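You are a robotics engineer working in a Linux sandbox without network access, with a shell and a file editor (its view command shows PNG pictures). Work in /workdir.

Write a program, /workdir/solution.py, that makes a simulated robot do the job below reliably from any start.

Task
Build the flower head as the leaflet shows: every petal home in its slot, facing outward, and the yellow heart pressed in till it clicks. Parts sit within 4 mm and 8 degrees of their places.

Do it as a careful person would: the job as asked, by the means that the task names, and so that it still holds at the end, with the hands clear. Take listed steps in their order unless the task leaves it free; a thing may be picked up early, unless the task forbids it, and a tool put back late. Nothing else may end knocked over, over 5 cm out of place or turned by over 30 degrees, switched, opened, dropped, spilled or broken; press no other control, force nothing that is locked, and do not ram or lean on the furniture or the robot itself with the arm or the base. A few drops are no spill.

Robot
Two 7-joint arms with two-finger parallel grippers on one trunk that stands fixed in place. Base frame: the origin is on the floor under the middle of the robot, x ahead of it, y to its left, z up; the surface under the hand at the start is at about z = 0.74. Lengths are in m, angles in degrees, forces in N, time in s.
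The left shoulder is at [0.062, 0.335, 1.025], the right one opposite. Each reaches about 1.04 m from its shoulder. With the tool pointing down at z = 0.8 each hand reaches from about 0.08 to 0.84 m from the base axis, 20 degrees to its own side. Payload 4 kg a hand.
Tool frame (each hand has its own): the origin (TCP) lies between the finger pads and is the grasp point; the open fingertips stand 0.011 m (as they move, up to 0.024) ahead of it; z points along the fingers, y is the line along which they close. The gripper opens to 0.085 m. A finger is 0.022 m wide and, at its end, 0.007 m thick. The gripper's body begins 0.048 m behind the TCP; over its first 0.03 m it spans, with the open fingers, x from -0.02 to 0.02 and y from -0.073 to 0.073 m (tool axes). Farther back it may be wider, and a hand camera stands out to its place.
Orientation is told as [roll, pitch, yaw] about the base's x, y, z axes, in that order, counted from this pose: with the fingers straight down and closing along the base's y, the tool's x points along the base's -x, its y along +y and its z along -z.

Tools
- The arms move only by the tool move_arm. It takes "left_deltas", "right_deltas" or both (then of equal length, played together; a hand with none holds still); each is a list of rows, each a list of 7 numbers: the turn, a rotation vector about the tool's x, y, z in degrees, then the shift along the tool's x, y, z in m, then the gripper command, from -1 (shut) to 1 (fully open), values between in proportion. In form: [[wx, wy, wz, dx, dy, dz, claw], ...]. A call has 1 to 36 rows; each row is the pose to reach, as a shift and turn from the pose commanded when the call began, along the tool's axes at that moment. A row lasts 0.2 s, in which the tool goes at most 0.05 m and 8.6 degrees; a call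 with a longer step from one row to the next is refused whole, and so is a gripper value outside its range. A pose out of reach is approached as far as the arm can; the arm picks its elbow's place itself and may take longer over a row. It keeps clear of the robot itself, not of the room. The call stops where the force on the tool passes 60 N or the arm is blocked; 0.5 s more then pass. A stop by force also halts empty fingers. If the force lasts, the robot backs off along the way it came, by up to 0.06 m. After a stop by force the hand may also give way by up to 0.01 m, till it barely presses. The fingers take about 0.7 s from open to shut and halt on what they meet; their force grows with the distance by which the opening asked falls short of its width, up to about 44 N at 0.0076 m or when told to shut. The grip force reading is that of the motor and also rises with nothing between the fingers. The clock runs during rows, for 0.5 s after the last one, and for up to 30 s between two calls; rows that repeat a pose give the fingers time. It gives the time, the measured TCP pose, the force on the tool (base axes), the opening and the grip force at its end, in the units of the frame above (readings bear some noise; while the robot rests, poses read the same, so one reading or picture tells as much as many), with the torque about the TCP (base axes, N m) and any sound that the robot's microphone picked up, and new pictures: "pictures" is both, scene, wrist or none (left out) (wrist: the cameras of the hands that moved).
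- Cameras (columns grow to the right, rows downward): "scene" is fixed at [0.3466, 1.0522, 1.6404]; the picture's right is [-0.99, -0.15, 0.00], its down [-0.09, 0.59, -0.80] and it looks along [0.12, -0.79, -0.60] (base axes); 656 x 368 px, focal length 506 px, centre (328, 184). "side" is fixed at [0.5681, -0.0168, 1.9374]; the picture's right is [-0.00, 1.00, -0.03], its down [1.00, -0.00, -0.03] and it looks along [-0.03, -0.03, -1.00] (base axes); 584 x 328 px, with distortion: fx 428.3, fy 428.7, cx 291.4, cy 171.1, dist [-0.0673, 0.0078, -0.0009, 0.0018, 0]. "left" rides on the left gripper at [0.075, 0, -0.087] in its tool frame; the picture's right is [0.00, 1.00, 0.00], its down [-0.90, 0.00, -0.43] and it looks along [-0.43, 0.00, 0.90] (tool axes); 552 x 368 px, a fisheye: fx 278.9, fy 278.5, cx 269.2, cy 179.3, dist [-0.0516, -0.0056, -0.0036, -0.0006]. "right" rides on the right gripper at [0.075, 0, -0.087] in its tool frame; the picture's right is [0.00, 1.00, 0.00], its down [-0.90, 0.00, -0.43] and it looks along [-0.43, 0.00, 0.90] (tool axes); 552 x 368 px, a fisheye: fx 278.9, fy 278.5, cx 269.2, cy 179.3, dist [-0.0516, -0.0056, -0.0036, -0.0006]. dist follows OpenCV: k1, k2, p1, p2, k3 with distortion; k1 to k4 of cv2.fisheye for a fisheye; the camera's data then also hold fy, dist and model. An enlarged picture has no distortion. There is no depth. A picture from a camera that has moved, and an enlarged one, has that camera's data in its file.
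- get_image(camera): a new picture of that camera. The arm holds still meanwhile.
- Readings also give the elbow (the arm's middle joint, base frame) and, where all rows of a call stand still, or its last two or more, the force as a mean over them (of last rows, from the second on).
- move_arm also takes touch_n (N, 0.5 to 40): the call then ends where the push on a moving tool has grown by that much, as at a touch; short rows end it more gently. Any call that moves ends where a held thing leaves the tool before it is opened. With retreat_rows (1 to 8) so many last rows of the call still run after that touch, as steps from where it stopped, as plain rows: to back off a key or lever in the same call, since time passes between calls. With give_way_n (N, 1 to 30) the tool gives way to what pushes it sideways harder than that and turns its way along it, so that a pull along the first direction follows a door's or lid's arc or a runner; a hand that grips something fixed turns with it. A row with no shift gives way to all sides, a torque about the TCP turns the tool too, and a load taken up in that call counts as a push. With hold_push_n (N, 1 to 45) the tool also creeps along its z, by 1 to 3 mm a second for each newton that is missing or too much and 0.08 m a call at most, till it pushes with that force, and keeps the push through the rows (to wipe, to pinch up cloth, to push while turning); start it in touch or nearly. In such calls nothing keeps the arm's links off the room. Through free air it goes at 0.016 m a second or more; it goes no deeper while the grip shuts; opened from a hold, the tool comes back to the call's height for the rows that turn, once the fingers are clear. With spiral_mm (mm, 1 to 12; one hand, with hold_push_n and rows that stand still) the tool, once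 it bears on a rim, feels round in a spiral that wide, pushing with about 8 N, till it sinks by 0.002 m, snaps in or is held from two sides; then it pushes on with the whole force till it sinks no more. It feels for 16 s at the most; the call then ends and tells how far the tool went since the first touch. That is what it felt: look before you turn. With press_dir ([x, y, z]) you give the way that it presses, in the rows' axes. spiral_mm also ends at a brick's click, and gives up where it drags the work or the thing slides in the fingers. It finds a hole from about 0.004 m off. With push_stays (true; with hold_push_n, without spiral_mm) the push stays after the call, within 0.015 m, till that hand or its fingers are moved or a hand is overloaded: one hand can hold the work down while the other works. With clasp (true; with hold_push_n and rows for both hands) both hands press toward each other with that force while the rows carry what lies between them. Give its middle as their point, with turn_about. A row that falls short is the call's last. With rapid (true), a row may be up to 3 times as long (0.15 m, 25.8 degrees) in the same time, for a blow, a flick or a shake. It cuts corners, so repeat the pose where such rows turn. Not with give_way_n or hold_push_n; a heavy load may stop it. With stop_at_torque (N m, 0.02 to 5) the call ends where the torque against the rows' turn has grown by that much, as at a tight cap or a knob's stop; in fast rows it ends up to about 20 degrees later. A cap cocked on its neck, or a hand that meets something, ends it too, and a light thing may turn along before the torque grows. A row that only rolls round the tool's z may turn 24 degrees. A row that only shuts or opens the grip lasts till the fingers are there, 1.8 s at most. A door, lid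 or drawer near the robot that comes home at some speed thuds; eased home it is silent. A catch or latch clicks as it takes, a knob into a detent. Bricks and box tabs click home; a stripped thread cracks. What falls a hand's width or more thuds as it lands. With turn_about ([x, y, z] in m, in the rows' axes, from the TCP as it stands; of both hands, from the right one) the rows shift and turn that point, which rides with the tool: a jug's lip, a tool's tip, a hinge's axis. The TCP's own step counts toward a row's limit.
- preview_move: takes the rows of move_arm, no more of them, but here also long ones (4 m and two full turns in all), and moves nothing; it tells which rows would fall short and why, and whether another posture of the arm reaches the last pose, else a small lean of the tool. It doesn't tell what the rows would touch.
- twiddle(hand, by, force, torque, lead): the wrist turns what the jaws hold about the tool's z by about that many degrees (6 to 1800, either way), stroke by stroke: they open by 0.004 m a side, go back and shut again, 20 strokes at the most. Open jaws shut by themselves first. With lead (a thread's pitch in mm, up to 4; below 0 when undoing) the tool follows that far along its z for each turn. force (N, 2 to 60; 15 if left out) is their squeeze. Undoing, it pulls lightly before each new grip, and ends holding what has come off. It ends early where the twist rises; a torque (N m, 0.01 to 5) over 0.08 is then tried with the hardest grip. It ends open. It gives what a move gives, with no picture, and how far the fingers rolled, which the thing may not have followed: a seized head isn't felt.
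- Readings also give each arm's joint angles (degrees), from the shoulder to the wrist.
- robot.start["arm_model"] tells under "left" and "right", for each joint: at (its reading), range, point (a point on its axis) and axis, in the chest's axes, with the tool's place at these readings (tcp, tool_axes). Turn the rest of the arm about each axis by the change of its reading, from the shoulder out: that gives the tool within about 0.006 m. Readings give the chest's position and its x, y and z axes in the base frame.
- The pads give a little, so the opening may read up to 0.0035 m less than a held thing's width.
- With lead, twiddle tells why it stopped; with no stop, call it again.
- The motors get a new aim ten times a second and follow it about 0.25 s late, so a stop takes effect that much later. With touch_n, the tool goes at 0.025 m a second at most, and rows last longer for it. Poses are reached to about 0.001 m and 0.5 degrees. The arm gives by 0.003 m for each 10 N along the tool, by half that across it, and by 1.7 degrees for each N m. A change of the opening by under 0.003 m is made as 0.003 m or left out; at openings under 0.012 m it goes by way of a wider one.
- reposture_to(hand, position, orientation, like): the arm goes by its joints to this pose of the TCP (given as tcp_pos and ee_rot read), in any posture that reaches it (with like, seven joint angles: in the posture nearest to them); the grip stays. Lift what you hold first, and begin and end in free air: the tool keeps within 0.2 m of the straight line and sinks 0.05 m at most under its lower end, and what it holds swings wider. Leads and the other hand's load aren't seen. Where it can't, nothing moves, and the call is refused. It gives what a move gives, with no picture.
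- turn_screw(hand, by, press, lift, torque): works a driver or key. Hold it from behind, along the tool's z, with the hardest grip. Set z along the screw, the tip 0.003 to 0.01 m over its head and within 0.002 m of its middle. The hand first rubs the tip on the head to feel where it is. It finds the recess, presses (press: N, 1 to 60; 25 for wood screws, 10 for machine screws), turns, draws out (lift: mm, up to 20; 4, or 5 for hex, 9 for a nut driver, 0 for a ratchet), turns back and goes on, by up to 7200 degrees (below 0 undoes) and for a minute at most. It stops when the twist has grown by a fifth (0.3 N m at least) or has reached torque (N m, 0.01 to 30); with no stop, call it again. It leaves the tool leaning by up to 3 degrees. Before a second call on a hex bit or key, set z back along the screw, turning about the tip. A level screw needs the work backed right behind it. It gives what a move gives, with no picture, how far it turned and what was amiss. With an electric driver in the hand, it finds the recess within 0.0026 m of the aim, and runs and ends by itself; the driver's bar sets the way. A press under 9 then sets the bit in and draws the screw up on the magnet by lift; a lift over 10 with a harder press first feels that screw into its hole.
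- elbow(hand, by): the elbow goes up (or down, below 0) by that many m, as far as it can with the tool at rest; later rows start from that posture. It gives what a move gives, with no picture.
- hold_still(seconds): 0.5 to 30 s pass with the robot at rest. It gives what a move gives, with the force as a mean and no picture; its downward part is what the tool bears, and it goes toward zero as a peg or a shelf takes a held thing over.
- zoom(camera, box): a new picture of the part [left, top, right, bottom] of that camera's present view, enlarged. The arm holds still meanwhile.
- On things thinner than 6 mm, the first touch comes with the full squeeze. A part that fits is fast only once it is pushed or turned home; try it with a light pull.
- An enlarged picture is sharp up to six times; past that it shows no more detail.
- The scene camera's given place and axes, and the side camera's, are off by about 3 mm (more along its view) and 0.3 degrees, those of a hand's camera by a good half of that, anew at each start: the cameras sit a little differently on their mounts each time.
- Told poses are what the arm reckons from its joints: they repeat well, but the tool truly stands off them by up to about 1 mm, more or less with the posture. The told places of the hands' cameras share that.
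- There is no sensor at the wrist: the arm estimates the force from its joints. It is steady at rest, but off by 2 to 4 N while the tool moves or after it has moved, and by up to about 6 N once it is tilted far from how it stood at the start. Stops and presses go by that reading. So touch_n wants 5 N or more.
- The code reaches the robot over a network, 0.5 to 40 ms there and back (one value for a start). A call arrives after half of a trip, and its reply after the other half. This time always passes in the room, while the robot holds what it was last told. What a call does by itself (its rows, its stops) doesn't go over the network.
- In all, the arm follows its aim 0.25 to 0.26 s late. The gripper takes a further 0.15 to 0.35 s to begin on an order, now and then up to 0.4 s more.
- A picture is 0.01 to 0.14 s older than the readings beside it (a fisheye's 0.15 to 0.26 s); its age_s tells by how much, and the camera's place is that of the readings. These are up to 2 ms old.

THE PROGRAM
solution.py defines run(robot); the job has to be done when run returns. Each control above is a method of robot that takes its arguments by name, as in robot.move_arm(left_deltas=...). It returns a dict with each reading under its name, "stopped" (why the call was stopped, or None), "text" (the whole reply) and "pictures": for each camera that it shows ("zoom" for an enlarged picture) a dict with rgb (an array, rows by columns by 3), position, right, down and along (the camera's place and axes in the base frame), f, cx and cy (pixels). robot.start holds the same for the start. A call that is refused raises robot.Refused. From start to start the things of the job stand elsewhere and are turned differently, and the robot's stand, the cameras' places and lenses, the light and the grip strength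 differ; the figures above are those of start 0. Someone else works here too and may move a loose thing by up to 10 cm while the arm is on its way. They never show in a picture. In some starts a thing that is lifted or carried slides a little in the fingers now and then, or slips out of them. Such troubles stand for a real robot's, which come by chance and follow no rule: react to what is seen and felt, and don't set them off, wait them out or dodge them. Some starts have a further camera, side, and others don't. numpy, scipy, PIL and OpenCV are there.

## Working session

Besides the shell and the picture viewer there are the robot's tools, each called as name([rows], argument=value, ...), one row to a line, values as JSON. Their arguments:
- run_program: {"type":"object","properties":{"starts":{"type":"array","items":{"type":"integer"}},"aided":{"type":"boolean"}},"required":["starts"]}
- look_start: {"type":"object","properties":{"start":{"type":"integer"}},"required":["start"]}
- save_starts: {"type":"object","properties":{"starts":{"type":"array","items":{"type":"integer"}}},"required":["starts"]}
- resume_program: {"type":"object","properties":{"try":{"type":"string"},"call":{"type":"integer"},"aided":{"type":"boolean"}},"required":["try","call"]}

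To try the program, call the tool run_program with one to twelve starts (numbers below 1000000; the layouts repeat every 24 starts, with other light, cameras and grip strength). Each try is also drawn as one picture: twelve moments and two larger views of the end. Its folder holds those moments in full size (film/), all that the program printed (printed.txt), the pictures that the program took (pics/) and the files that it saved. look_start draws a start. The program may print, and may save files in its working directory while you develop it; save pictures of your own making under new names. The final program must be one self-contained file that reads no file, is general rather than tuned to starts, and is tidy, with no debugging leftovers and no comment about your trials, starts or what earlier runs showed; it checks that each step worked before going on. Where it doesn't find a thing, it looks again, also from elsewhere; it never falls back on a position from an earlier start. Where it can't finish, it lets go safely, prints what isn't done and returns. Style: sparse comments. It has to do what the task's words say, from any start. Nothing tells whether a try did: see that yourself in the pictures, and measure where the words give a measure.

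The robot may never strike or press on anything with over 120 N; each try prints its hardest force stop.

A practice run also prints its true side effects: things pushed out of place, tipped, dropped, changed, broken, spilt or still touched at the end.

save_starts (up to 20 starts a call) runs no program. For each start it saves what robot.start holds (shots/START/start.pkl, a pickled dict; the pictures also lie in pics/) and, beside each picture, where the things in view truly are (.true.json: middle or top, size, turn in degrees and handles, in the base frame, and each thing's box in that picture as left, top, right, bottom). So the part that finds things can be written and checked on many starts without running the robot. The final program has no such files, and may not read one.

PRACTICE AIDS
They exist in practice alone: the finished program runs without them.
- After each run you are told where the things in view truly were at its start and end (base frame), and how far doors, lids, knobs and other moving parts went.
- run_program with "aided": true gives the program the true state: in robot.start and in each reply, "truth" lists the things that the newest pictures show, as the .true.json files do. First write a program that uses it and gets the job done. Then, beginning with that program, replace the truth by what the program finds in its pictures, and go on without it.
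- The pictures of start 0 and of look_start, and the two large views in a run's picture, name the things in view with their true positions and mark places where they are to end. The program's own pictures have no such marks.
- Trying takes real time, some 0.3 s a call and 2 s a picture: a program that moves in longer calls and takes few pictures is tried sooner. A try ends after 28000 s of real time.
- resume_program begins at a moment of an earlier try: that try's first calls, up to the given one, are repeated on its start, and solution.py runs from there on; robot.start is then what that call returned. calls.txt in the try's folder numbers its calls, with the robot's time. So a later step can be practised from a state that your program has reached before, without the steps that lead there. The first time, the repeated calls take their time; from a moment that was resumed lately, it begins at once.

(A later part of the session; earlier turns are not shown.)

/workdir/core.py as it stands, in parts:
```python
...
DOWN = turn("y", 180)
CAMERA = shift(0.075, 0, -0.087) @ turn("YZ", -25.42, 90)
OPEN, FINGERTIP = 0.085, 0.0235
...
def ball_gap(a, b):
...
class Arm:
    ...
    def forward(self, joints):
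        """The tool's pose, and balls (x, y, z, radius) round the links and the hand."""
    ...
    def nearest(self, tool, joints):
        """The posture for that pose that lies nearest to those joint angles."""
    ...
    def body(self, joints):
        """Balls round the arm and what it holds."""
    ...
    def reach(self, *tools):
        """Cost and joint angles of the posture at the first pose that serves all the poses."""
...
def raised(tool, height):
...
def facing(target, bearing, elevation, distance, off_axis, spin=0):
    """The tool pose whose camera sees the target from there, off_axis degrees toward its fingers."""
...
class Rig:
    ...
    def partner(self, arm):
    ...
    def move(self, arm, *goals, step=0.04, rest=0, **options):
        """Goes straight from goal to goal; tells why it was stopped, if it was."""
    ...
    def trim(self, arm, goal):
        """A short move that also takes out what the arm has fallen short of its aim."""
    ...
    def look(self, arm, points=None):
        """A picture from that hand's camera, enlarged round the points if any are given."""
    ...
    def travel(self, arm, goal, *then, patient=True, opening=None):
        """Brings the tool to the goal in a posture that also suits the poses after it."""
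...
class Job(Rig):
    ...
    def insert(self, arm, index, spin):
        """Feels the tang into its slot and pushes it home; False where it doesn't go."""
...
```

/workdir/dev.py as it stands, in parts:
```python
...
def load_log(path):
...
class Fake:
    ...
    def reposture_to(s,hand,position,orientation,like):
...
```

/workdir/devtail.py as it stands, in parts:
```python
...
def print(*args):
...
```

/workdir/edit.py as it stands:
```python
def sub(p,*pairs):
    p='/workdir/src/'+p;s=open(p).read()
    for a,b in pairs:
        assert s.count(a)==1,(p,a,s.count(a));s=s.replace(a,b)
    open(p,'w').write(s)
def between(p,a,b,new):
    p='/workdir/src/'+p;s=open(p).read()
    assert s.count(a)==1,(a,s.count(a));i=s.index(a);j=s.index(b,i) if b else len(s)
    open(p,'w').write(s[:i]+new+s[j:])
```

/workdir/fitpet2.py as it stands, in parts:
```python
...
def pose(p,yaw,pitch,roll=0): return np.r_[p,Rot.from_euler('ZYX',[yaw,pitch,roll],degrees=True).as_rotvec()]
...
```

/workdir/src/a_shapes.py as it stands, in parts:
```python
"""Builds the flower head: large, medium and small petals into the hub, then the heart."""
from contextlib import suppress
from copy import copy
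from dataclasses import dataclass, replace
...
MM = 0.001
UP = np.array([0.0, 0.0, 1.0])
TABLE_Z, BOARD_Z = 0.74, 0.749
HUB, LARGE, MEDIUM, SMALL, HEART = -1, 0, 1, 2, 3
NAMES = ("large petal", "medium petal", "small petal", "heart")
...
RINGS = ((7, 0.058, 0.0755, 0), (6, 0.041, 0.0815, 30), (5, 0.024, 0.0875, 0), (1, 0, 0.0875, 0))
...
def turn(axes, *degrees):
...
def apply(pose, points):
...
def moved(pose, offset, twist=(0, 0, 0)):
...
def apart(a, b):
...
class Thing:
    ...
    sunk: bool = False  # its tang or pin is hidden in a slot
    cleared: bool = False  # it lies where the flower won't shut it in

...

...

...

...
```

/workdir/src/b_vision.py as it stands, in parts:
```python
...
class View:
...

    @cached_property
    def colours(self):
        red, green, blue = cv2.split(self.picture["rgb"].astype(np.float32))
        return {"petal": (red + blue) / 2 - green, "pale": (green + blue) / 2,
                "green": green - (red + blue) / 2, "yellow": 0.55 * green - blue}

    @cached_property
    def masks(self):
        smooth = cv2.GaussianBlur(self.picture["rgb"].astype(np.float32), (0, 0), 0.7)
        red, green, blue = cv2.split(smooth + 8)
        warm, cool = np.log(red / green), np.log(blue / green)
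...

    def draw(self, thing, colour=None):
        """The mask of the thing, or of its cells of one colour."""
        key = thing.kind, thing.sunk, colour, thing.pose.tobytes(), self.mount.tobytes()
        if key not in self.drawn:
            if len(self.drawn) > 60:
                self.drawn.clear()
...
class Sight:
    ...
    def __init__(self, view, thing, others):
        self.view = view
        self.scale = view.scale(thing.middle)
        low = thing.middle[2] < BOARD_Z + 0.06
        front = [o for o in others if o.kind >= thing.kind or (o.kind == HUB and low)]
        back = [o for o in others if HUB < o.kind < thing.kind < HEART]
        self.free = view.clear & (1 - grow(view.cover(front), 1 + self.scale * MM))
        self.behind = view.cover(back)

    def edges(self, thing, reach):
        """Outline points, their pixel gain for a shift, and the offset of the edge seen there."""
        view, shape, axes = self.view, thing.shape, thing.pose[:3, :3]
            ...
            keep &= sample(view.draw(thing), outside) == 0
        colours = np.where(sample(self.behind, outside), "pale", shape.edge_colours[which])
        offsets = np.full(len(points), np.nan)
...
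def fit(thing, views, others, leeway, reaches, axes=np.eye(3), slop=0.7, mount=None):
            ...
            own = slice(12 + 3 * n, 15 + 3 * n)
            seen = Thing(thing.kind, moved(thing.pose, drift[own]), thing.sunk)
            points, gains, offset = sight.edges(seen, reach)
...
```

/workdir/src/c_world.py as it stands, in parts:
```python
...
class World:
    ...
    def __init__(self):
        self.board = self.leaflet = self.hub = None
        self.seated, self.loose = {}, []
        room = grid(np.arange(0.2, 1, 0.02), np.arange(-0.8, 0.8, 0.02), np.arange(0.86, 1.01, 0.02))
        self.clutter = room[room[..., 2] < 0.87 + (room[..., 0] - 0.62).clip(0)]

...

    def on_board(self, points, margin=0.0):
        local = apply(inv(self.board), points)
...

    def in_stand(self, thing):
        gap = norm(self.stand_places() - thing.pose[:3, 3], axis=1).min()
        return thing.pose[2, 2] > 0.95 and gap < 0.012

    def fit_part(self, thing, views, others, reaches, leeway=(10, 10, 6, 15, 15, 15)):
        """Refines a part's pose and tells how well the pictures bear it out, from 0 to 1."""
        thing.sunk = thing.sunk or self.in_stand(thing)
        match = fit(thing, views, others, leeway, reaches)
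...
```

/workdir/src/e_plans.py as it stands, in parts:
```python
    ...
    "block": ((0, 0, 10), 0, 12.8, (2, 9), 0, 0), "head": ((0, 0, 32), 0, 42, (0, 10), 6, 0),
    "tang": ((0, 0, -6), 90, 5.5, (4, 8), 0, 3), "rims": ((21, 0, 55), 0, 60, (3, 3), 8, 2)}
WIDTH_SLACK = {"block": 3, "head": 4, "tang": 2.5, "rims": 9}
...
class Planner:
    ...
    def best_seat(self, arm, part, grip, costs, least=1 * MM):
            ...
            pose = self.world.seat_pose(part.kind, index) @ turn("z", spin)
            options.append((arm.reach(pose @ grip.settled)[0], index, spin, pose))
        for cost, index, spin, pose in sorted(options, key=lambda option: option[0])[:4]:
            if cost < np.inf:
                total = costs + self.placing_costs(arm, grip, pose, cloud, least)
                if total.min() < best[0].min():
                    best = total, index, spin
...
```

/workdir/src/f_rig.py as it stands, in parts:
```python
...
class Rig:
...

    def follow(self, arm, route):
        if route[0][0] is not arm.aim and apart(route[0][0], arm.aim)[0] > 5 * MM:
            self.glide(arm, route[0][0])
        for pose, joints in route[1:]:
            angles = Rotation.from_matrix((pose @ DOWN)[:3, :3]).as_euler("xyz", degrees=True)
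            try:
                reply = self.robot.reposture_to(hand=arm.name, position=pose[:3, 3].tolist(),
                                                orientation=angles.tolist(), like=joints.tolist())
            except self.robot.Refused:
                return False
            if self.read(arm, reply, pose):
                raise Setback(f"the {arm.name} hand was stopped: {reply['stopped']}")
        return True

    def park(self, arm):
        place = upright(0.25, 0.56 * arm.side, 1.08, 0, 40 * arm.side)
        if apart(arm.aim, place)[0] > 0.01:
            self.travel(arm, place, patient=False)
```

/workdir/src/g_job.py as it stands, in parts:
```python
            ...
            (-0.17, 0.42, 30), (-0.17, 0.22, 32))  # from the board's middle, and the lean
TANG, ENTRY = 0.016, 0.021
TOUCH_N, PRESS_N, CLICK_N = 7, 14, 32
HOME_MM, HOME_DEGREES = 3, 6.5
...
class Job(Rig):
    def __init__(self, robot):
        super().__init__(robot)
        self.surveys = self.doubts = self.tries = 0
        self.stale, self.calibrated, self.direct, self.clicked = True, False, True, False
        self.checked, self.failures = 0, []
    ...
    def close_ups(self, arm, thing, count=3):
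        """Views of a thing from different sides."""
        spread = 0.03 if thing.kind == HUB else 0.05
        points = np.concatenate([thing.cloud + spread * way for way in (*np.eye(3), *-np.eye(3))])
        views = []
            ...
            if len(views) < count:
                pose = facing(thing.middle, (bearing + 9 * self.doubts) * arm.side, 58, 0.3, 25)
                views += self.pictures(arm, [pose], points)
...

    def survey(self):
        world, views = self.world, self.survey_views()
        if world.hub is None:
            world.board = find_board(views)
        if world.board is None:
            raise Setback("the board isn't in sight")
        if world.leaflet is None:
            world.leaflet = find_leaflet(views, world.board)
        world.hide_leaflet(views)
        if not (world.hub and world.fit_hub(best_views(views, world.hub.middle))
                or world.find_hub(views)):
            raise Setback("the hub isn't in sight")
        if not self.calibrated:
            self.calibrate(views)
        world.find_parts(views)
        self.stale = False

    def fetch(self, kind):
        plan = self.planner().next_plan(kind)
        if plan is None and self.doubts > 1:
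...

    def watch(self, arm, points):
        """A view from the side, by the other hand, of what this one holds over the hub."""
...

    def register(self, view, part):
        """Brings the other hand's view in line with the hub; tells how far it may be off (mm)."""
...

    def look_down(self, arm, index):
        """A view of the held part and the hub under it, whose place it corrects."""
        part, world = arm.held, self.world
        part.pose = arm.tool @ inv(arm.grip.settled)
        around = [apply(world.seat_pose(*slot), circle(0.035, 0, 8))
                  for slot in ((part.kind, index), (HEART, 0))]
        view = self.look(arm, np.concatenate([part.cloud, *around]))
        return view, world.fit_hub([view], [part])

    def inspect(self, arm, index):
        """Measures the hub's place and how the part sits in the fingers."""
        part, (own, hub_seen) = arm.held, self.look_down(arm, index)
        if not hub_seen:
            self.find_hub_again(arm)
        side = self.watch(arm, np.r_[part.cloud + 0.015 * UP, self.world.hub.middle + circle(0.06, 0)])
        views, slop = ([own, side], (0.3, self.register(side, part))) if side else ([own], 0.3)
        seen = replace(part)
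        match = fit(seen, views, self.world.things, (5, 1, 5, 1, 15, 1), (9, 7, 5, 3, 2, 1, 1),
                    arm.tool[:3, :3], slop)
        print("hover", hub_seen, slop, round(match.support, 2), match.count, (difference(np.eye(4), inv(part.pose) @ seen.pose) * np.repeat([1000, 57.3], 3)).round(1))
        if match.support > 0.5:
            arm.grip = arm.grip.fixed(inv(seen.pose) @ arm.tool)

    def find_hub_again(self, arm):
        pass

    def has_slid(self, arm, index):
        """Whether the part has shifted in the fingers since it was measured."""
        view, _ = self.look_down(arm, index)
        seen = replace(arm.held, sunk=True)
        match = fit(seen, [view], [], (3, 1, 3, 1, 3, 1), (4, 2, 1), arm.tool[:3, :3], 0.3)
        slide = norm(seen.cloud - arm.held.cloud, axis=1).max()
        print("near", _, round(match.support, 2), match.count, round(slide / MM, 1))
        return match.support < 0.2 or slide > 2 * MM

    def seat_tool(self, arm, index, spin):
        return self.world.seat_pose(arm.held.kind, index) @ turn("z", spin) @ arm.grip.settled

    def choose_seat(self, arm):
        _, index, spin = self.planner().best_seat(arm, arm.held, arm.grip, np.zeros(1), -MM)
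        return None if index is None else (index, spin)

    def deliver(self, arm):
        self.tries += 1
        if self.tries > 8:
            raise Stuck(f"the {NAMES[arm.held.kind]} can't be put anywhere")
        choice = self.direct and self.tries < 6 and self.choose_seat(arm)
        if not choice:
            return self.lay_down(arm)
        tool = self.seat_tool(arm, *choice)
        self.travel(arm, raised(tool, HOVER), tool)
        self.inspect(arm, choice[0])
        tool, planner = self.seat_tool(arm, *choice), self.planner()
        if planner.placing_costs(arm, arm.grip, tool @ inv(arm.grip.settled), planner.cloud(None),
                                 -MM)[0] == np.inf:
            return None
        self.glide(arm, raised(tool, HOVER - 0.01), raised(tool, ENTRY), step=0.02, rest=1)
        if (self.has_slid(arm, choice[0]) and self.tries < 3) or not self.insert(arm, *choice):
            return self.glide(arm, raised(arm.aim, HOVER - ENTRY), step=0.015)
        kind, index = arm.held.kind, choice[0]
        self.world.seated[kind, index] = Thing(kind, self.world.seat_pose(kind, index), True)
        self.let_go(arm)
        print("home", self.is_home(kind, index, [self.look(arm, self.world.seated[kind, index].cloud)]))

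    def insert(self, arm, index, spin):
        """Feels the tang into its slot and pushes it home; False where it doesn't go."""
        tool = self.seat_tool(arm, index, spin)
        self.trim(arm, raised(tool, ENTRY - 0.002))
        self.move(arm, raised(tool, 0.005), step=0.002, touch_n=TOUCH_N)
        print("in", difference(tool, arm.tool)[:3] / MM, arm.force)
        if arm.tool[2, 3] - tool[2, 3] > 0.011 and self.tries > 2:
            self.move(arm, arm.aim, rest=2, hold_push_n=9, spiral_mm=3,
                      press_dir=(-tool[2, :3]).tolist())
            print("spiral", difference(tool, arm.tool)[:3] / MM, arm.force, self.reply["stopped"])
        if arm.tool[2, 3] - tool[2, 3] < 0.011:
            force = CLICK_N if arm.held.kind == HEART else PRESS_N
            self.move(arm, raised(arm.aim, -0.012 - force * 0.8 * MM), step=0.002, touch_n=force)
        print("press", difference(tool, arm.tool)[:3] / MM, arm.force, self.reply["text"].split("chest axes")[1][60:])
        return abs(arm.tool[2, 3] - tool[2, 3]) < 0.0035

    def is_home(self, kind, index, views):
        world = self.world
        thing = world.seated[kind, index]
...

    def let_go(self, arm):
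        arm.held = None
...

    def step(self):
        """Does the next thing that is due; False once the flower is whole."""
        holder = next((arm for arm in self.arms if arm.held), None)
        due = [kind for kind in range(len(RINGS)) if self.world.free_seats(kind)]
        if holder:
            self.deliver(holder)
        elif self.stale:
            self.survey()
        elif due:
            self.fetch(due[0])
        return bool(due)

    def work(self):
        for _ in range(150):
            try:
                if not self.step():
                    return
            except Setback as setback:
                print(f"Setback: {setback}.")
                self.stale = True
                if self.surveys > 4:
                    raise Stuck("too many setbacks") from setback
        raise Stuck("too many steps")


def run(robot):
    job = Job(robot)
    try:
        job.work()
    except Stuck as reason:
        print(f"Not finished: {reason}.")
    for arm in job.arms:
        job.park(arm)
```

View /workdir/start0/pics/000_scene.png

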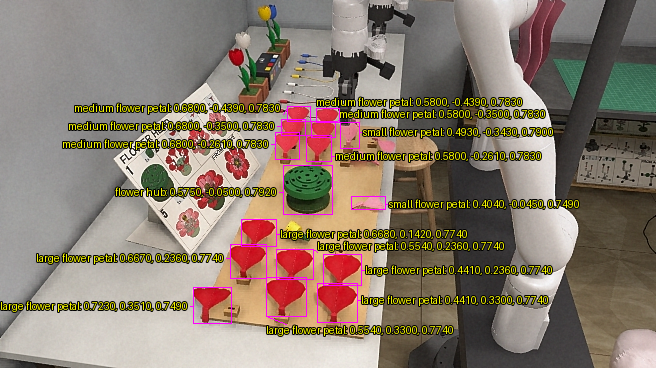

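```bash
cd /workdir && cp -r src /tmp/src_011 && cat > e1.py <<'EOF'
from edit import *
sub('a_shapes.py',("    cleared: bool = False","    held: bool = False\n    cleared: bool = False"))
sub('b_vision.py',
('''    @cached_property
    def clear(self):
        """Where the picture shows the room and not the robot or the lens's border."""
        hidden = np.zeros(self.size, np.uint8)
        camera = self.camera
        for tool, opening in self.grippers:
''','''    @cached_property
    def clear(self):
        """Where the picture shows the room and not the robot or the lens's border."""
        return self.beside(self.grippers)

    def beside(self, grippers):
        hidden = np.zeros(self.size, np.uint8)
        camera = self.camera
        for tool, opening in grippers:
'''),
('''    def draw(self, thing, colour=None):
''','''    def blocked(self, points):
        """Whether a gripper stands between the camera and each of the points."""
        hit = np.zeros(len(points), bool)
        for tool, opening in self.grippers:
            centres, halves, axes = gripper_boxes(opening)
            start, end = ((apply(inv(tool), at) - centres[:, None]) @ axes
                          for at in (points, [self.eye]))
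            walls = np.multiply.outer((-1, 1), halves[:, None] + 2 * MM)
            near, far = np.sort((walls - start) / (end - start + 1e-12), 0)
            hit |= (near.max(2).clip(0) < far.min(2).clip(max=0.85)).any(0)
        return hit

    def draw(self, thing, colour=None):
'''),
('''        self.view = view
        self.scale = view.scale(thing.middle)
        low = thing.middle[2] < BOARD_Z + 0.06
        front = [o for o in others if o.kind >= thing.kind or (o.kind == HUB and low)]
        back = [o for o in others if HUB < o.kind < thing.kind < HEART]
        self.free = view.clear & (1 - grow(view.cover(front), 1 + self.scale * MM))
        self.behind = view.cover(back)
''','''        self.view = view
        self.scale = view.scale(thing.middle)
        low = thing.middle[2] < BOARD_Z + 0.06
        back = [o for o in others if HUB < o.kind < thing.kind < HEART and not thing.held]
        front = [o for o in others if o.kind >= thing.kind or (o.kind == HUB and low)
                 or (thing.held and HUB < o.kind < thing.kind < HEART)]
        clear = view.beside(()) if thing.held else view.clear
        self.free = clear & (1 - grow(view.cover(front), 1 + self.scale * MM))
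        self.behind = view.cover(back)
'''),
('''        colours = np.where(sample(self.behind''','''        if thing.held:
            keep &= ~view.blocked(points)
        colours = np.where(sample(self.behind'''),
('seen = Thing(thing.kind, moved(thing.pose, drift[own]), thing.sunk)','seen = replace(thing, pose=moved(thing.pose, drift[own]))'))
sub('c_world.py',
('''        gap = norm(self.stand_places() - thing.pose[:3, 3], axis=1).min()
''','''        slots = [self.seat_pose(thing.kind, index)[:3, 3] for index in self.free_seats(thing.kind)]
        gap = norm(np.array([*self.stand_places(), *slots]) - thing.pose[:3, 3], axis=1).min()
'''),
("def in_stand(","def in_slot("),("self.in_stand(thing)","self.in_slot(thing)"))
between('f_rig.py','    def follow(self, arm, route):','    def park(self, arm):','''    def follow(self, arm, route):
        if route[0][0] is not arm.aim and apart(route[0][0], arm.aim)[0] > 5 * MM:
            self.glide(arm, route[0][0])
        return all(self.swing(arm, pose, joints) for pose, joints in route[1:])

    def swing(self, arm, pose, joints, splits=3):
        """Goes to that posture by the joints, in shorter legs where the whole is refused."""
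        angles = Rotation.from_matrix((pose @ DOWN)[:3, :3]).as_euler("xyz", degrees=True)
        try:
            reply = self.robot.reposture_to(hand=arm.name, position=pose[:3, 3].tolist(),
                                            orientation=angles.tolist(), like=joints.tolist())
        except self.robot.Refused:
            halfway = (arm.joints + joints) / 2
            return (splits > 0 and self.swing(arm, arm.forward(halfway)[0], halfway, splits - 1)
                    and self.swing(arm, pose, joints, splits - 1))
        if self.read(arm, reply, pose):
            raise Setback(f"the {arm.name} hand was stopped: {reply['stopped']}")
        return True

''')
EOF
python3 e1.py && cat t5.py && python3 - <<'EOF'
import sys; sys.path.insert(0,'/workdir')
from dev import *
L=load_log('/workdir/runs/011_start0/log.pkl')
print(L[563][2].keys()); print(L[563][2]['text'])
import collections
print(collections.Counter(r[:110] for n,k,r in L if isinstance(r,str)))
EOF
```

```text
from dev import *
def sim(s,verbose=False):
    st,w=pickle.load(open(f'v/world{s}.pkl','rb'));arms=[Arm(h,st) for h in('left','right')];out=[];t0=time.time()
    for t in w.loose:
        if t.kind==HEART:
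            x,y,z=t.pose[:3,2];t.pose=shift(*t.pose[:3,3])@turn('ZY',*np.degrees([np.arctan2(y,x),np.arccos(z)]))
    for step in range(40):
        if not w.loose: break
        kind=min(t.kind for t in w.loose);P=Planner(w,arms,[]);k=P.next_plan(kind)
        if not k:
            t=[t for t in w.loose if t.kind==kind][0];out.append(f'STUCK{kind}{t.pose[:3,3]}');pickle.dump((st,w),open(f'v/stuck{s}.pkl','wb'));w.loose.remove(t);continue
        g=k.grip;t=k.part;d=f"{'LMSH'[t.kind]}{k.arm.name[0]}{g.lean}/{round(tilt(k.tool))}{'s%d'%g.skew*(g.skew>0)}{g.hold*(g.hold in('tang','rims'))}{'pre'*(t.kind>kind)}:{k.cost:.1f}"
        g=g.fixed(g.settled@k.offset)
        if k.direct:
            c,i,spin=P.best_seat(k.arm,t,g,g.costs);w.loose.remove(t);w.seated[kind,i]=Thing(kind,w.seat_pose(kind,i),True)
            if not t.sunk or k.cost>3: out.append(d)
        else:
            c,pose,rest=P.best_spot(k.arm,t,g,g.costs);out.append(f"[{d}@{round(apart(pose,rest)[1])}]");t.pose=rest;t.sunk=False;t.cleared=True
    print(s,round(time.time()-t0),' '.join(out),flush=True)
if __name__=='__main__':
  for s in map(int,sys.argv[1:]): sim(s)
dict_keys(['stopped', 'text', 'time_s', 'left_tcp_pos', 'left_ee_rot', 'left_ft_force', 'left_torque', 'left_grip_width', 'left_gripper_force', 'left_joint angles', 'left_elbow', 'right_tcp_pos', 'right_ee_rot', 'right_ft_force', 'right_torque', 'right_grip_width', 'right_gripper_force', 'right_joint angles', 'right_elbow', "right joints allow a turn about the tool's z of", 'chest position', 'chest axes', 'stopped in row 10 (right hand)', 'truth', 'pictures'])
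time_s: 851.9
left_tcp_pos: [0.5332, 0.1853, 1.0044]
left_ee_rot: [0.0, -22.0, -80.2]
left_ft_force: [1.8, 1.8, 1.7]
left_torque: [-0.16, 0.39, 0.01]
left_grip_width: 0.0851
left_gripper_force: 0.0
left_joint angles: [14.3, 23.1, 15.4, 90.1, -30.4, 66.6, -88.0]
left_elbow: [0.223, 0.294, 1.4108]
right_tcp_pos: [0.6226, -0.0736, 0.8565]
right_ee_rot: [-0.7, 8.9, -26.3]
right_ft_force: [-2.2, -0.6, 0.7]
right_torque: [0.01, -0.46, 0.32]
right_grip_width: 0.0129
right_gripper_force: 44.3
right_joint angles: [18.1, 57.3, -8.8, 50.1, 1.1, 79.2, 130.2]
right_elbow: [0.3981, -0.2251, 1.2529]
right joints allow a turn about the tool's z of: [330.0, -50.0]
chest position: [0.0001, -0.0001, 1.0247]
chest axes: [[1.0, 0.0, 0.0], [0.0, 1.0, 0.0], [0.0, 0.0, 1.0]]
stopped in row 10 (right hand): the force on the tool changed by as much as was asked; the commanded pose now lies on the row's line, as far along as the tool got
Counter({'it found no way there; nothing moved': 79})
```

```bash
cd /workdir && cat > e2.py <<'EOF'
from edit import *
sub('a_shapes.py',("from contextlib import suppress\n","from collections import Counter\nfrom contextlib import suppress\n"))
sub('b_vision.py',("len(self.drawn) > 60","len(self.drawn) > 45"))
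sub('c_world.py',
('''    def on_board(self''','''    def all_found(self):
        counts = Counter(thing.kind for thing in self.things)
        return all(counts[kind] == ring[0] for kind, ring in enumerate(RINGS))

    def on_board(self'''),
('''        self.seated, self.loose = {}, []
''','''        self.seated, self.loose = {}, []
        self.attempts = Counter()  # for each seat
'''))
sub('e_plans.py',
('''            options.append((arm.reach(pose @ grip.settled)[0], index, spin, pose))
        for cost, index, spin, pose in sorted(options, key=lambda option: option[0])[:4]:
            if cost < np.inf:
                total = costs + self.placing_costs(arm, grip, pose, cloud, least)
''','''            tried = self.world.attempts[part.kind, index] / 2
            options.append((arm.reach(pose @ grip.settled)[0] + tried, tried, index, spin, pose))
        for cost, tried, index, spin, pose in sorted(options, key=lambda option: option[0])[:4]:
            if cost < np.inf:
                total = costs + tried + self.placing_costs(arm, grip, pose, cloud, least)
'''),
('"rims": ((21, 0, 55), 0, 60, (3, 3), 8, 2)}','"rims": ((21, 0, 55), 0, 60, (3, 3), 8, 9)}'))
sub('g_job.py',
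('''TANG, ENTRY = 0.016, 0.021
''','''ENTRY, SHOW_HEIGHTS = 0.021, (0.13, 0.105, HOVER)
SLIDES = ((0, 0), (6, 2), (3, 12), (3, -12))  # of a held part: mm down, degrees about the pads
'''),
('''        self.surveys = self.doubts = self.tries = 0
''','''        self.surveys = self.setbacks = self.doubts = self.tries = 0
'''))
between('g_job.py','    def survey(self):','    def fetch(self, kind):','''    def survey(self):
        world, views = self.world, self.survey_views()
        if world.hub is None:
            world.board = find_board(views)
        if world.board is None:
            raise Setback("the board isn't in sight")
        if world.leaflet is None:
            world.leaflet = find_leaflet(views, world.board)
        world.hide_leaflet(views)
        if not (world.hub and world.fit_hub(best_views(views, world.hub.middle))
                or world.find_hub(views)):
            raise Setback("the hub isn't in sight")
        if not self.calibrated:
            self.calibrate(views)
        world.find_parts(views)
        print("found", Counter(t.kind for t in world.loose), [(t.kind, (t.middle * 1000).round().tolist()) for t in world.loose if not t.sunk])
        self.stale = not world.all_found() and self.surveys == 1

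''')
between('g_job.py','    def watch(self, arm, points):','    def register(self','''    def posts(self, arm, goal):
        """Places from which the other hand sees what this one holds, best those from its side."""
        watcher, part = self.partner(arm), arm.held
        target = np.r_[self.world.hub.middle[:2], round(part.pose[2, 3], 2)]
        lowered = arm.body(arm.nearest(goal, arm.joints))
        found = []
        for elevation, bearing in product((12, 26), (100, 135, 65)):
            post = facing(target, bearing * watcher.side, elevation, 0.35, 36)
            joints = watcher.reach(post)[1]
            if joints is not None and ball_gap(watcher.body(joints), lowered) > 0.025:
                sight = unit(part.pose[:3, 3] - (post @ CAMERA)[:3, 3])
                end_on = abs(sight @ part.pose[:3, 0]) * (part.kind < HEART)
                moves = apart(post, watcher.aim)[0] > 0.02
                found.append((end_on ** 2 + elevation / 25 + 0.3 * moves, post))
        posts = [post for _, post in sorted(found, key=lambda entry: entry[0])]
        first = (self.tries - 1) % 3
        return posts[first:] + posts[:first]

    def watch(self, arm, goal):
        """A view by the other hand of the held part and the hub under it."""
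        watcher = self.partner(arm)
        points = np.r_[arm.held.cloud + 0.01 * UP, self.world.hub.middle + circle(0.06, 0)]
        for post in self.posts(arm, goal):
            if apart(post, watcher.aim)[0] < 0.02 and watcher.opening == OPEN:
                return self.look(watcher, points)
            for view in self.pictures(watcher, [post], points, patient=False):
                return view
        return None

''')
between('g_job.py','    def look_down(self','    def seat_tool(self','''    def look_down(self, arm, index):
        """A view of the held part and the hub, whose place it corrects; None if that has gone."""
        part, world = arm.held, self.world
        part.pose = arm.tool @ inv(arm.grip.settled)
        around = [apply(world.seat_pose(*slot), circle(0.035, 0, 8))
                  for slot in ((part.kind, index), (HEART, 0))]
        view = self.look(arm, np.concatenate([part.cloud, *around]))
        return view if world.fit_hub([view], [part]) else None

    def find_hub_again(self, arm, goal):
        """Looks about for the hub without putting the held part down."""
        world, watcher = self.world, self.partner(arm)
        views = [self.look(arm), *self.pictures(watcher, [
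            facing(world.hub.middle, bearing * watcher.side, 42, 0.42, 25)
            for bearing in (135, 100, 65)], patient=False)]
        world.hide_leaflet(views)
        for view in views:
            view.clear &= 1 - grow(view.draw(arm.held), 2)
        before = world.hub.pose
        if not (world.fit_hub(views) or world.find_hub(views)):
            raise Setback("the hub isn't in sight")
        distance, angle = apart(before, world.hub.pose)
        print("hub again", round(distance / MM, 1), round(angle, 1))
        if distance > 5 * MM or angle > 4:
            raise Setback("the hub has been moved")

    def inspect(self, arm, index, goal):
        """Measures the hub's place and how the part sits in the fingers; False if it can't."""
        part, own = arm.held, self.look_down(arm, index)
        if own is None:
            self.find_hub_again(arm, goal)
            own = self.look(arm, part.cloud)
        side = self.watch(arm, goal)
        views, slop = ([own, side], (0.3, self.register(side, part))) if side else ([own], 0.3)
        best, best_support = None, 0.6 if self.tries < 3 else 0.4
        for slide, pitch in SLIDES:
            seen = replace(part, held=True, pose=raised(part.pose, -slide * MM) @ turn("y", pitch))
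            match = fit(seen, views, self.world.things, (5, 0.3, 5, 0.7, 15, 0.7),
                        (8, 6, 4, 3, 2, 1, 1), arm.tool[:3, :3], slop)
            print("hover", slop, round(match.support, 2), match.count, (difference(np.eye(4), inv(part.pose) @ seen.pose) * np.repeat([1000, 57.3], 3)).round(1))
            if match.support > best_support and match.count > 20:
                best, best_support = seen, match.support + 0.03
            if best_support > 0.93:
                break
        if best:
            arm.grip = arm.grip.fixed(inv(best.pose) @ arm.tool)
        return best is not None or self.tries == 4

''')
between('g_job.py','    def deliver(self, arm):','    def let_go(self','''    def deliver(self, arm):
        world, kind = self.world, arm.held.kind
        self.tries += 1
        if self.tries > 9:
            raise Stuck(f"the {NAMES[kind]} can't be put anywhere")
        choice = self.direct and self.tries < 6 and self.choose_seat(arm)
        if not choice:
            return self.lay_down(arm)
        index, spin = choice
        world.attempts[kind, index] += 1
        tool = self.seat_tool(arm, index, spin)
        height = next((h for h in SHOW_HEIGHTS if arm.reach(raised(tool, h), tool)[0] < 5), HOVER)
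        self.travel(arm, raised(tool, height), tool)
        if not self.inspect(arm, index, tool):
            return None
        tool, planner = self.seat_tool(arm, index, spin), self.planner()
        if planner.placing_costs(arm, arm.grip, tool @ inv(arm.grip.settled), planner.cloud(None),
                                 -MM)[0] == np.inf:
            return None
        self.glide(arm, raised(tool, height - 0.02), raised(tool, ENTRY), step=0.025, rest=1)
        near = self.look_down(arm, index)
        print("near", near is not None)
        if (near is None and self.tries < 2) or not self.insert(arm, index, spin):
            return self.glide(arm, raised(arm.aim, HOVER - ENTRY), step=0.015)
        world.seated[kind, index] = Thing(kind, world.seat_pose(kind, index), True)
        self.let_go(arm)
        self.confirm(arm, [(kind, index)], [self.look(arm, world.seated[kind, index].cloud)])
        self.setbacks = 0

    def insert(self, arm, index, spin):
        """Feels the tang into its slot and pushes it home; False where it doesn't go."""
        tool = self.seat_tool(arm, index, spin)
        self.trim(arm, raised(tool, ENTRY - 0.002))
        self.move(arm, raised(tool, 0.005), step=0.002, touch_n=TOUCH_N)
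        first = difference(tool, arm.tool)[:3] / MM
        if arm.tool[2, 3] - tool[2, 3] > 0.011 and self.tries > 2:
            self.move(arm, arm.aim, rest=2, hold_push_n=9, spiral_mm=3,
                      press_dir=(-tool[2, :3]).tolist())
            print("spiral", difference(tool, arm.tool)[:3] / MM, arm.force, self.reply["stopped"])
        if arm.tool[2, 3] - tool[2, 3] < 0.011:
            self.press(arm, CLICK_N if arm.held.kind == HEART else PRESS_N)
        print("in", first, "press", difference(tool, arm.tool)[:3] / MM, [k for k in self.reply if "sound" in k or "hear" in k], self.clicked)
        return self.clicked and arm.held.kind == HEART or abs(arm.tool[2, 3] - tool[2, 3]) < 0.0035

    def press(self, arm, force):
        self.move(arm, raised(arm.aim, -0.012 - force * 0.8 * MM), step=0.002, touch_n=force)
        if force > PRESS_N:
            print(self.reply["text"].split("chest axes")[1][50:])
            self.clicked |= "click" in self.reply["text"]

    def is_home(self, slot, views):
        world = self.world
        thing = world.seated[slot]
        seen = replace(thing)
        score = world.fit_part(seen, views, world.others(thing), (4, 3, 2, 1), (3, 3, 3, 6, 6, 4))
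        print("   ", slot, len(views), round(score, 2), (difference(np.eye(4), inv(thing.pose) @ seen.pose) * np.repeat([1000, 57.3], 3)).round(1))
        distance, angle = apart(seen.pose, thing.pose)
        return (score > 0.4 and distance < HOME_MM * MM
                and (angle < HOME_DEGREES or thing.kind == HEART))

    def confirm(self, arm, slots, views):
        """Checks that these seats are filled, with a closer look where that is in doubt."""
        world = self.world
        for slot in slots:
            if not self.is_home(slot, views):
                closer = self.close_ups(arm, world.seated[slot])
                if not (world.fit_hub(closer) or self.is_home(slot, closer)):
                    world.find_hub(closer)
                if not self.is_home(slot, closer):
                    del world.seated[slot]
                    raise Setback(f"a {NAMES[slot[0]]} isn't home")

    def check_rings(self, count):
        """Looks the flower over once a ring is full."""
        world = self.world
        arm = min(self.arms, key=lambda each: norm(each.tool[:3, 3] - world.hub.middle))
        views = self.close_ups(arm, world.hub)
        world.fit_hub(views)
        self.confirm(arm, list(world.seated), views)
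        self.checked = count

''')
between('g_job.py','    def step(self):',None,'''    def step(self):
        """Does the next thing that is due; False once the flower is whole."""
        holder = next((arm for arm in self.arms if arm.held), None)
        due = next((kind for kind in range(len(RINGS)) if self.world.free_seats(kind)), len(RINGS))
        if holder:
            self.deliver(holder)
        elif self.stale:
            self.survey()
        elif self.checked < due:
            self.check_rings(due)
        elif due < len(RINGS):
            self.fetch(due)
        else:
            return False
        return True

    def work(self):
        for _ in range(200):
            try:
                if not self.step():
                    return
            except (Setback, self.robot.Refused) as setback:
                print(f"Setback: {setback}.")
                self.stale = True
                self.setbacks += 1
                if self.setbacks > 10:
                    raise Stuck("too many setbacks in a row") from setback
        raise Stuck("too many steps")

    def withdraw(self):
        """Puts down what is still held and takes the hands out of the way."""
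        for arm in self.arms:
            with suppress(Setback, self.robot.Refused):
                if arm.held:
                    self.lay_down(arm)
            with suppress(Setback, self.robot.Refused):
                if arm.held:
                    self.move(arm, raised(arm.aim, BOARD_Z - arm.aim[2, 3]), step=0.005, touch_n=5)
                    self.let_go(arm)
        for arm in self.arms * 2:
            with suppress(Setback, self.robot.Refused):
                self.park(arm)


def run(robot):
    job = Job(robot)
    try:
        job.work()
        print("The flower head is built.")
    except Stuck as reason:
        missing = {NAMES[kind]: len(job.world.free_seats(kind)) for kind in range(len(RINGS))}
        print(f"Not finished: {reason}. Seats still empty: {missing}.")
    finally:
        job.withdraw()
''')
sub('g_job.py',('''        spread = 0.03 if thing.kind == HUB else 0.05
''','''        spread = 0.08 if thing.kind == HUB else 0.05
'''),('''pose = facing(thing.middle, (bearing + 9 * self.doubts) * arm.side, 58, 0.3, 25)''','''pose = facing(thing.middle, (bearing + 9 * self.setbacks) * arm.side, 58, 0.32, 22)'''))
EOF
python3 e2.py && ./build.sh && (python3 t5.py 0 1 2 3 4 5 > v/t5a.txt & python3 t5.py 6 7 8 9 10 11 > v/t5b.txt; wait; cat v/t5a.txt v/t5b.txt)
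```

```text
Traceback (most recent call last):
  File "/workdir/t5.py", line 21, in <module>
    for s in map(int,sys.argv[1:]): sim(s)
                                    ~~~^^^
  File "/workdir/t5.py", line 9, in sim
    kind=min(t.kind for t in w.loose);P=Planner(w,arms,[]);k=P.next_plan(kind)
                                                             ~~~~~~~~~~~^^^^^^
  File "/workdir/core.py", line 1415, in next_plan
    if kind == LARGE and (plan := self.clearing_plan()):
                                  ~~~~~~~~~~~~~~~~~~^^
  File "/workdir/core.py", line 1408, in clearing_plan
    plan = self.later(part).direct_plan(part, 2)
  File "/workdir/core.py", line 1330, in direct_plan
    taking.costs = self.best_seat(taking.arm, part, taking.grip, taking.costs)[0]
                   ~~~~~~~~~~~~~~^^^^^^^^^^^^^^^^^^^^^^^^^^^^^^^^^^^^^^^^^^^^^
  File "/workdir/core.py", line 1312, in best_seat
    tried = self.world.attempts[part.kind, index] / 2
            ^^^^^^^^^^^^^^^^^^^
AttributeError: 'World' object has no attribute 'attempts'
Traceback (most recent call last):
  File "/workdir/t5.py", line 21, in <module>
    for s in map(int,sys.argv[1:]): sim(s)
                                    ~~~^^^
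  File "/workdir/t5.py", line 9, in sim
    kind=min(t.kind for t in w.loose);P=Planner(w,arms,[]);k=P.next_plan(kind)
                                                             ~~~~~~~~~~~^^^^^^
  File "/workdir/core.py", line 1415, in next_plan
    if kind == LARGE and (plan := self.clearing_plan()):
                                  ~~~~~~~~~~~~~~~~~~^^
  File "/workdir/core.py", line 1410, in clearing_plan
    if not part.cleared and (plan := self.staging_plan(part)):
                                     ~~~~~~~~~~~~~~~~~^^^^^^
  File "/workdir/core.py", line 1396, in staging_plan
    taking.costs = self.best_spot(taking.arm, part, taking.grip, taking.costs)[0]
                   ~~~~~~~~~~~~~~^^^^^^^^^^^^^^^^^^^^^^^^^^^^^^^^^^^^^^^^^^^^^
  File "/workdir/core.py", line 1374, in best_spot
    for (pitch, roll), (spot_cost, rest) in product(RELEASES, self.free_spots(part)):
                                                              ~~~~~~~~~~~~~~~^^^^^^
  File "/workdir/core.py", line 1364, in free_spots
    plan = later.direct_plan(Thing(part.kind, pose), 1)
  File "/workdir/core.py", line 1330, in direct_plan
    taking.costs = self.best_seat(taking.arm, part, taking.grip, taking.costs)[0]
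                   ~~~~~~~~~~~~~~^^^^^^^^^^^^^^^^^^^^^^^^^^^^^^^^^^^^^^^^^^^^^
  File "/workdir/core.py", line 1312, in best_seat
    tried = self.world.attempts[part.kind, index] / 2
            ^^^^^^^^^^^^^^^^^^^
AttributeError: 'World' object has no attribute 'attempts'
```

```bash
cd /workdir && sed -i "s/out=\[\];t0=time.time()/out=[];t0=time.time();w.attempts=Counter()/" t5.py && (python3 t5.py 0 1 2 3 4 5 > v/t5a.txt & python3 t5.py 6 7 8 9 10 11 > v/t5b.txt; wait; cat v/t5a.txt v/t5b.txt)
```

```text
0 64 [Hl75/5pre:2.5@0] Ll-10/35:2.4 Sl10/55s4:3.8 Sr20/47s4:6.7 [Sl45/23:6.4@0] Sr10/54:4.2 Sr10/43s20:10.3 Hl20/61:2.2
1 77 [Hl90/10pre:2.2@0] [Sl75/13pre:6.5@0] [Sl75/7pre:6.8@0] Ll-10/43:2.1 [Mr60/15s8:5.9@0] Ml0/47:3.2 Sr0/64:2.4 Sr0/64:3.5 Sr10/58:4.4 Sr20/42:5.3 [Sl75/7:5.4@0] Sl10/54:4.2 Hr20/61:1.7
2 74 [Hl-15/8pre:5.3@30] Ll40/6:2.8 Mr-10/52s4:3.6 Sr0/54:1.9 Sl10/53:3.1 Sr10/56:6.5 [Sr90/17:6.1@0] Sl10/54:4.2 [Sl75/8:6.3@0] Sl10/54:4.2 Hl20/61:2.1
3 37 [Hl75/5pre:3.1@0] [Sr75/13pre:5.6@0] Ll-10/29:1.7 Ll30/2:3.2 Ll-10/14s8:3.0 Ll30/28s4:4.1 Mr0/47:3.3 Mr-10/15s8:3.7 Mr0/8s8:3.9 STUCK1[ 0.785 -0.229  0.765] Sr10/31:2.9 Sr0/64:2.4 Sr10/7:3.2 Sl20/48s8:6.8 [Sr75/7:5.6@0] Sr10/54:4.2 Hl30/51:2.8
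4 101 [Hl75/5pre:2.0@0] Ll-10/22:1.6 [Ll60/31s15:7.4@0] Ll30/1:2.5 Sl0/62s4:3.4 Sl20/48:4.3 [Sr75/13s4:9.2@0] Sr10/54:4.1 [Sl75/27s4:9.5@0] Sr10/54:4.3 Sr10/41s28:9.9 Hr20/61:1.9
5 121 [Hl75/6pre:2.7@0] Ll30/2:2.5 Sr10/57:3.1 Sl20/45s4:6.5 [Sl30/23:7.1@0] Sl10/54:4.0 [Sl45/42rims:14.3@0] Sl10/54:4.2 Hr20/61:2.3
6 61 [Hr90/8pre:2.5@0] Ll40/7:2.8 [Mr30/17:6.7@30] Ml0/47:3.2 Sr10/57:3.6 Sr0/3:3.3 Sr20/48:5.4 Sl10/49s28:11.0 Hr20/61:1.7
7 88 [Sr60/8s4pre:12.1@0] Lr-10/38:2.0 Mr0/2:4.1 Sr0/64:2.3 Sr10/58:3.1 [Sr75/1:5.7@0] Sl10/54:4.0 [Sr75/28:7.2@0] Sl10/54:4.1 Sl10/53s28:10.8 Hl20/59:1.8
8 100 [Mr0/2pre:6.1@15] [Sl0/4pre:9.6@30] Mr0/47:3.2 [Mr75/29:9.9@60] Ml0/47:3.2 Sl0/64:2.3 Sr0/4:3.7 Sr0/5s4:6.1 Sl20/40s8:10.2 [Sr-45/46rims:21.5@45] Sr10/54:4.4 Hr20/60s15:6.3
9 57 [Hl75/28s28pre:8.4@0] [Sl75/13pre:5.5@0] [Sl90/23pre:6.2@0] Ll40/9:3.2 Mr10/36s4:5.5 Sl10/54:3.0 Sr10/57:3.4 Sr10/54:4.1 Sr20/48s4:6.2 Sl10/52s8:6.3 Hr20/61:1.8
10 74 [Sr75/26pre:7.7@0] [Sl75/13pre:6.8@0] Ll10/8:3.3 Mr10/9s4:6.3 Mr10/8:5.6 Mr10/8:5.6 Sl10/54:3.2 Sl0/64:2.3 Sr10/52:4.5 [Sr90/5:6.6@0] Sr0/64:5.1 [Sr-30/60rims:20.4@45] Sr10/54:4.8 [Hl75/4:2.0@0] Hl20/61:1.9
11 57 [Sl75/13pre:5.9@0] [Sl75/13pre:5.4@0] Ll-10/46:2.6 Mr-10/13:4.3 Sl10/54:3.0 Sr0/64:2.4 Sr10/57:4.3 Sr0/57:7.3 [Sl60/32:7.9@0] Sl10/54:4.1 Hl20/61:1.9
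```

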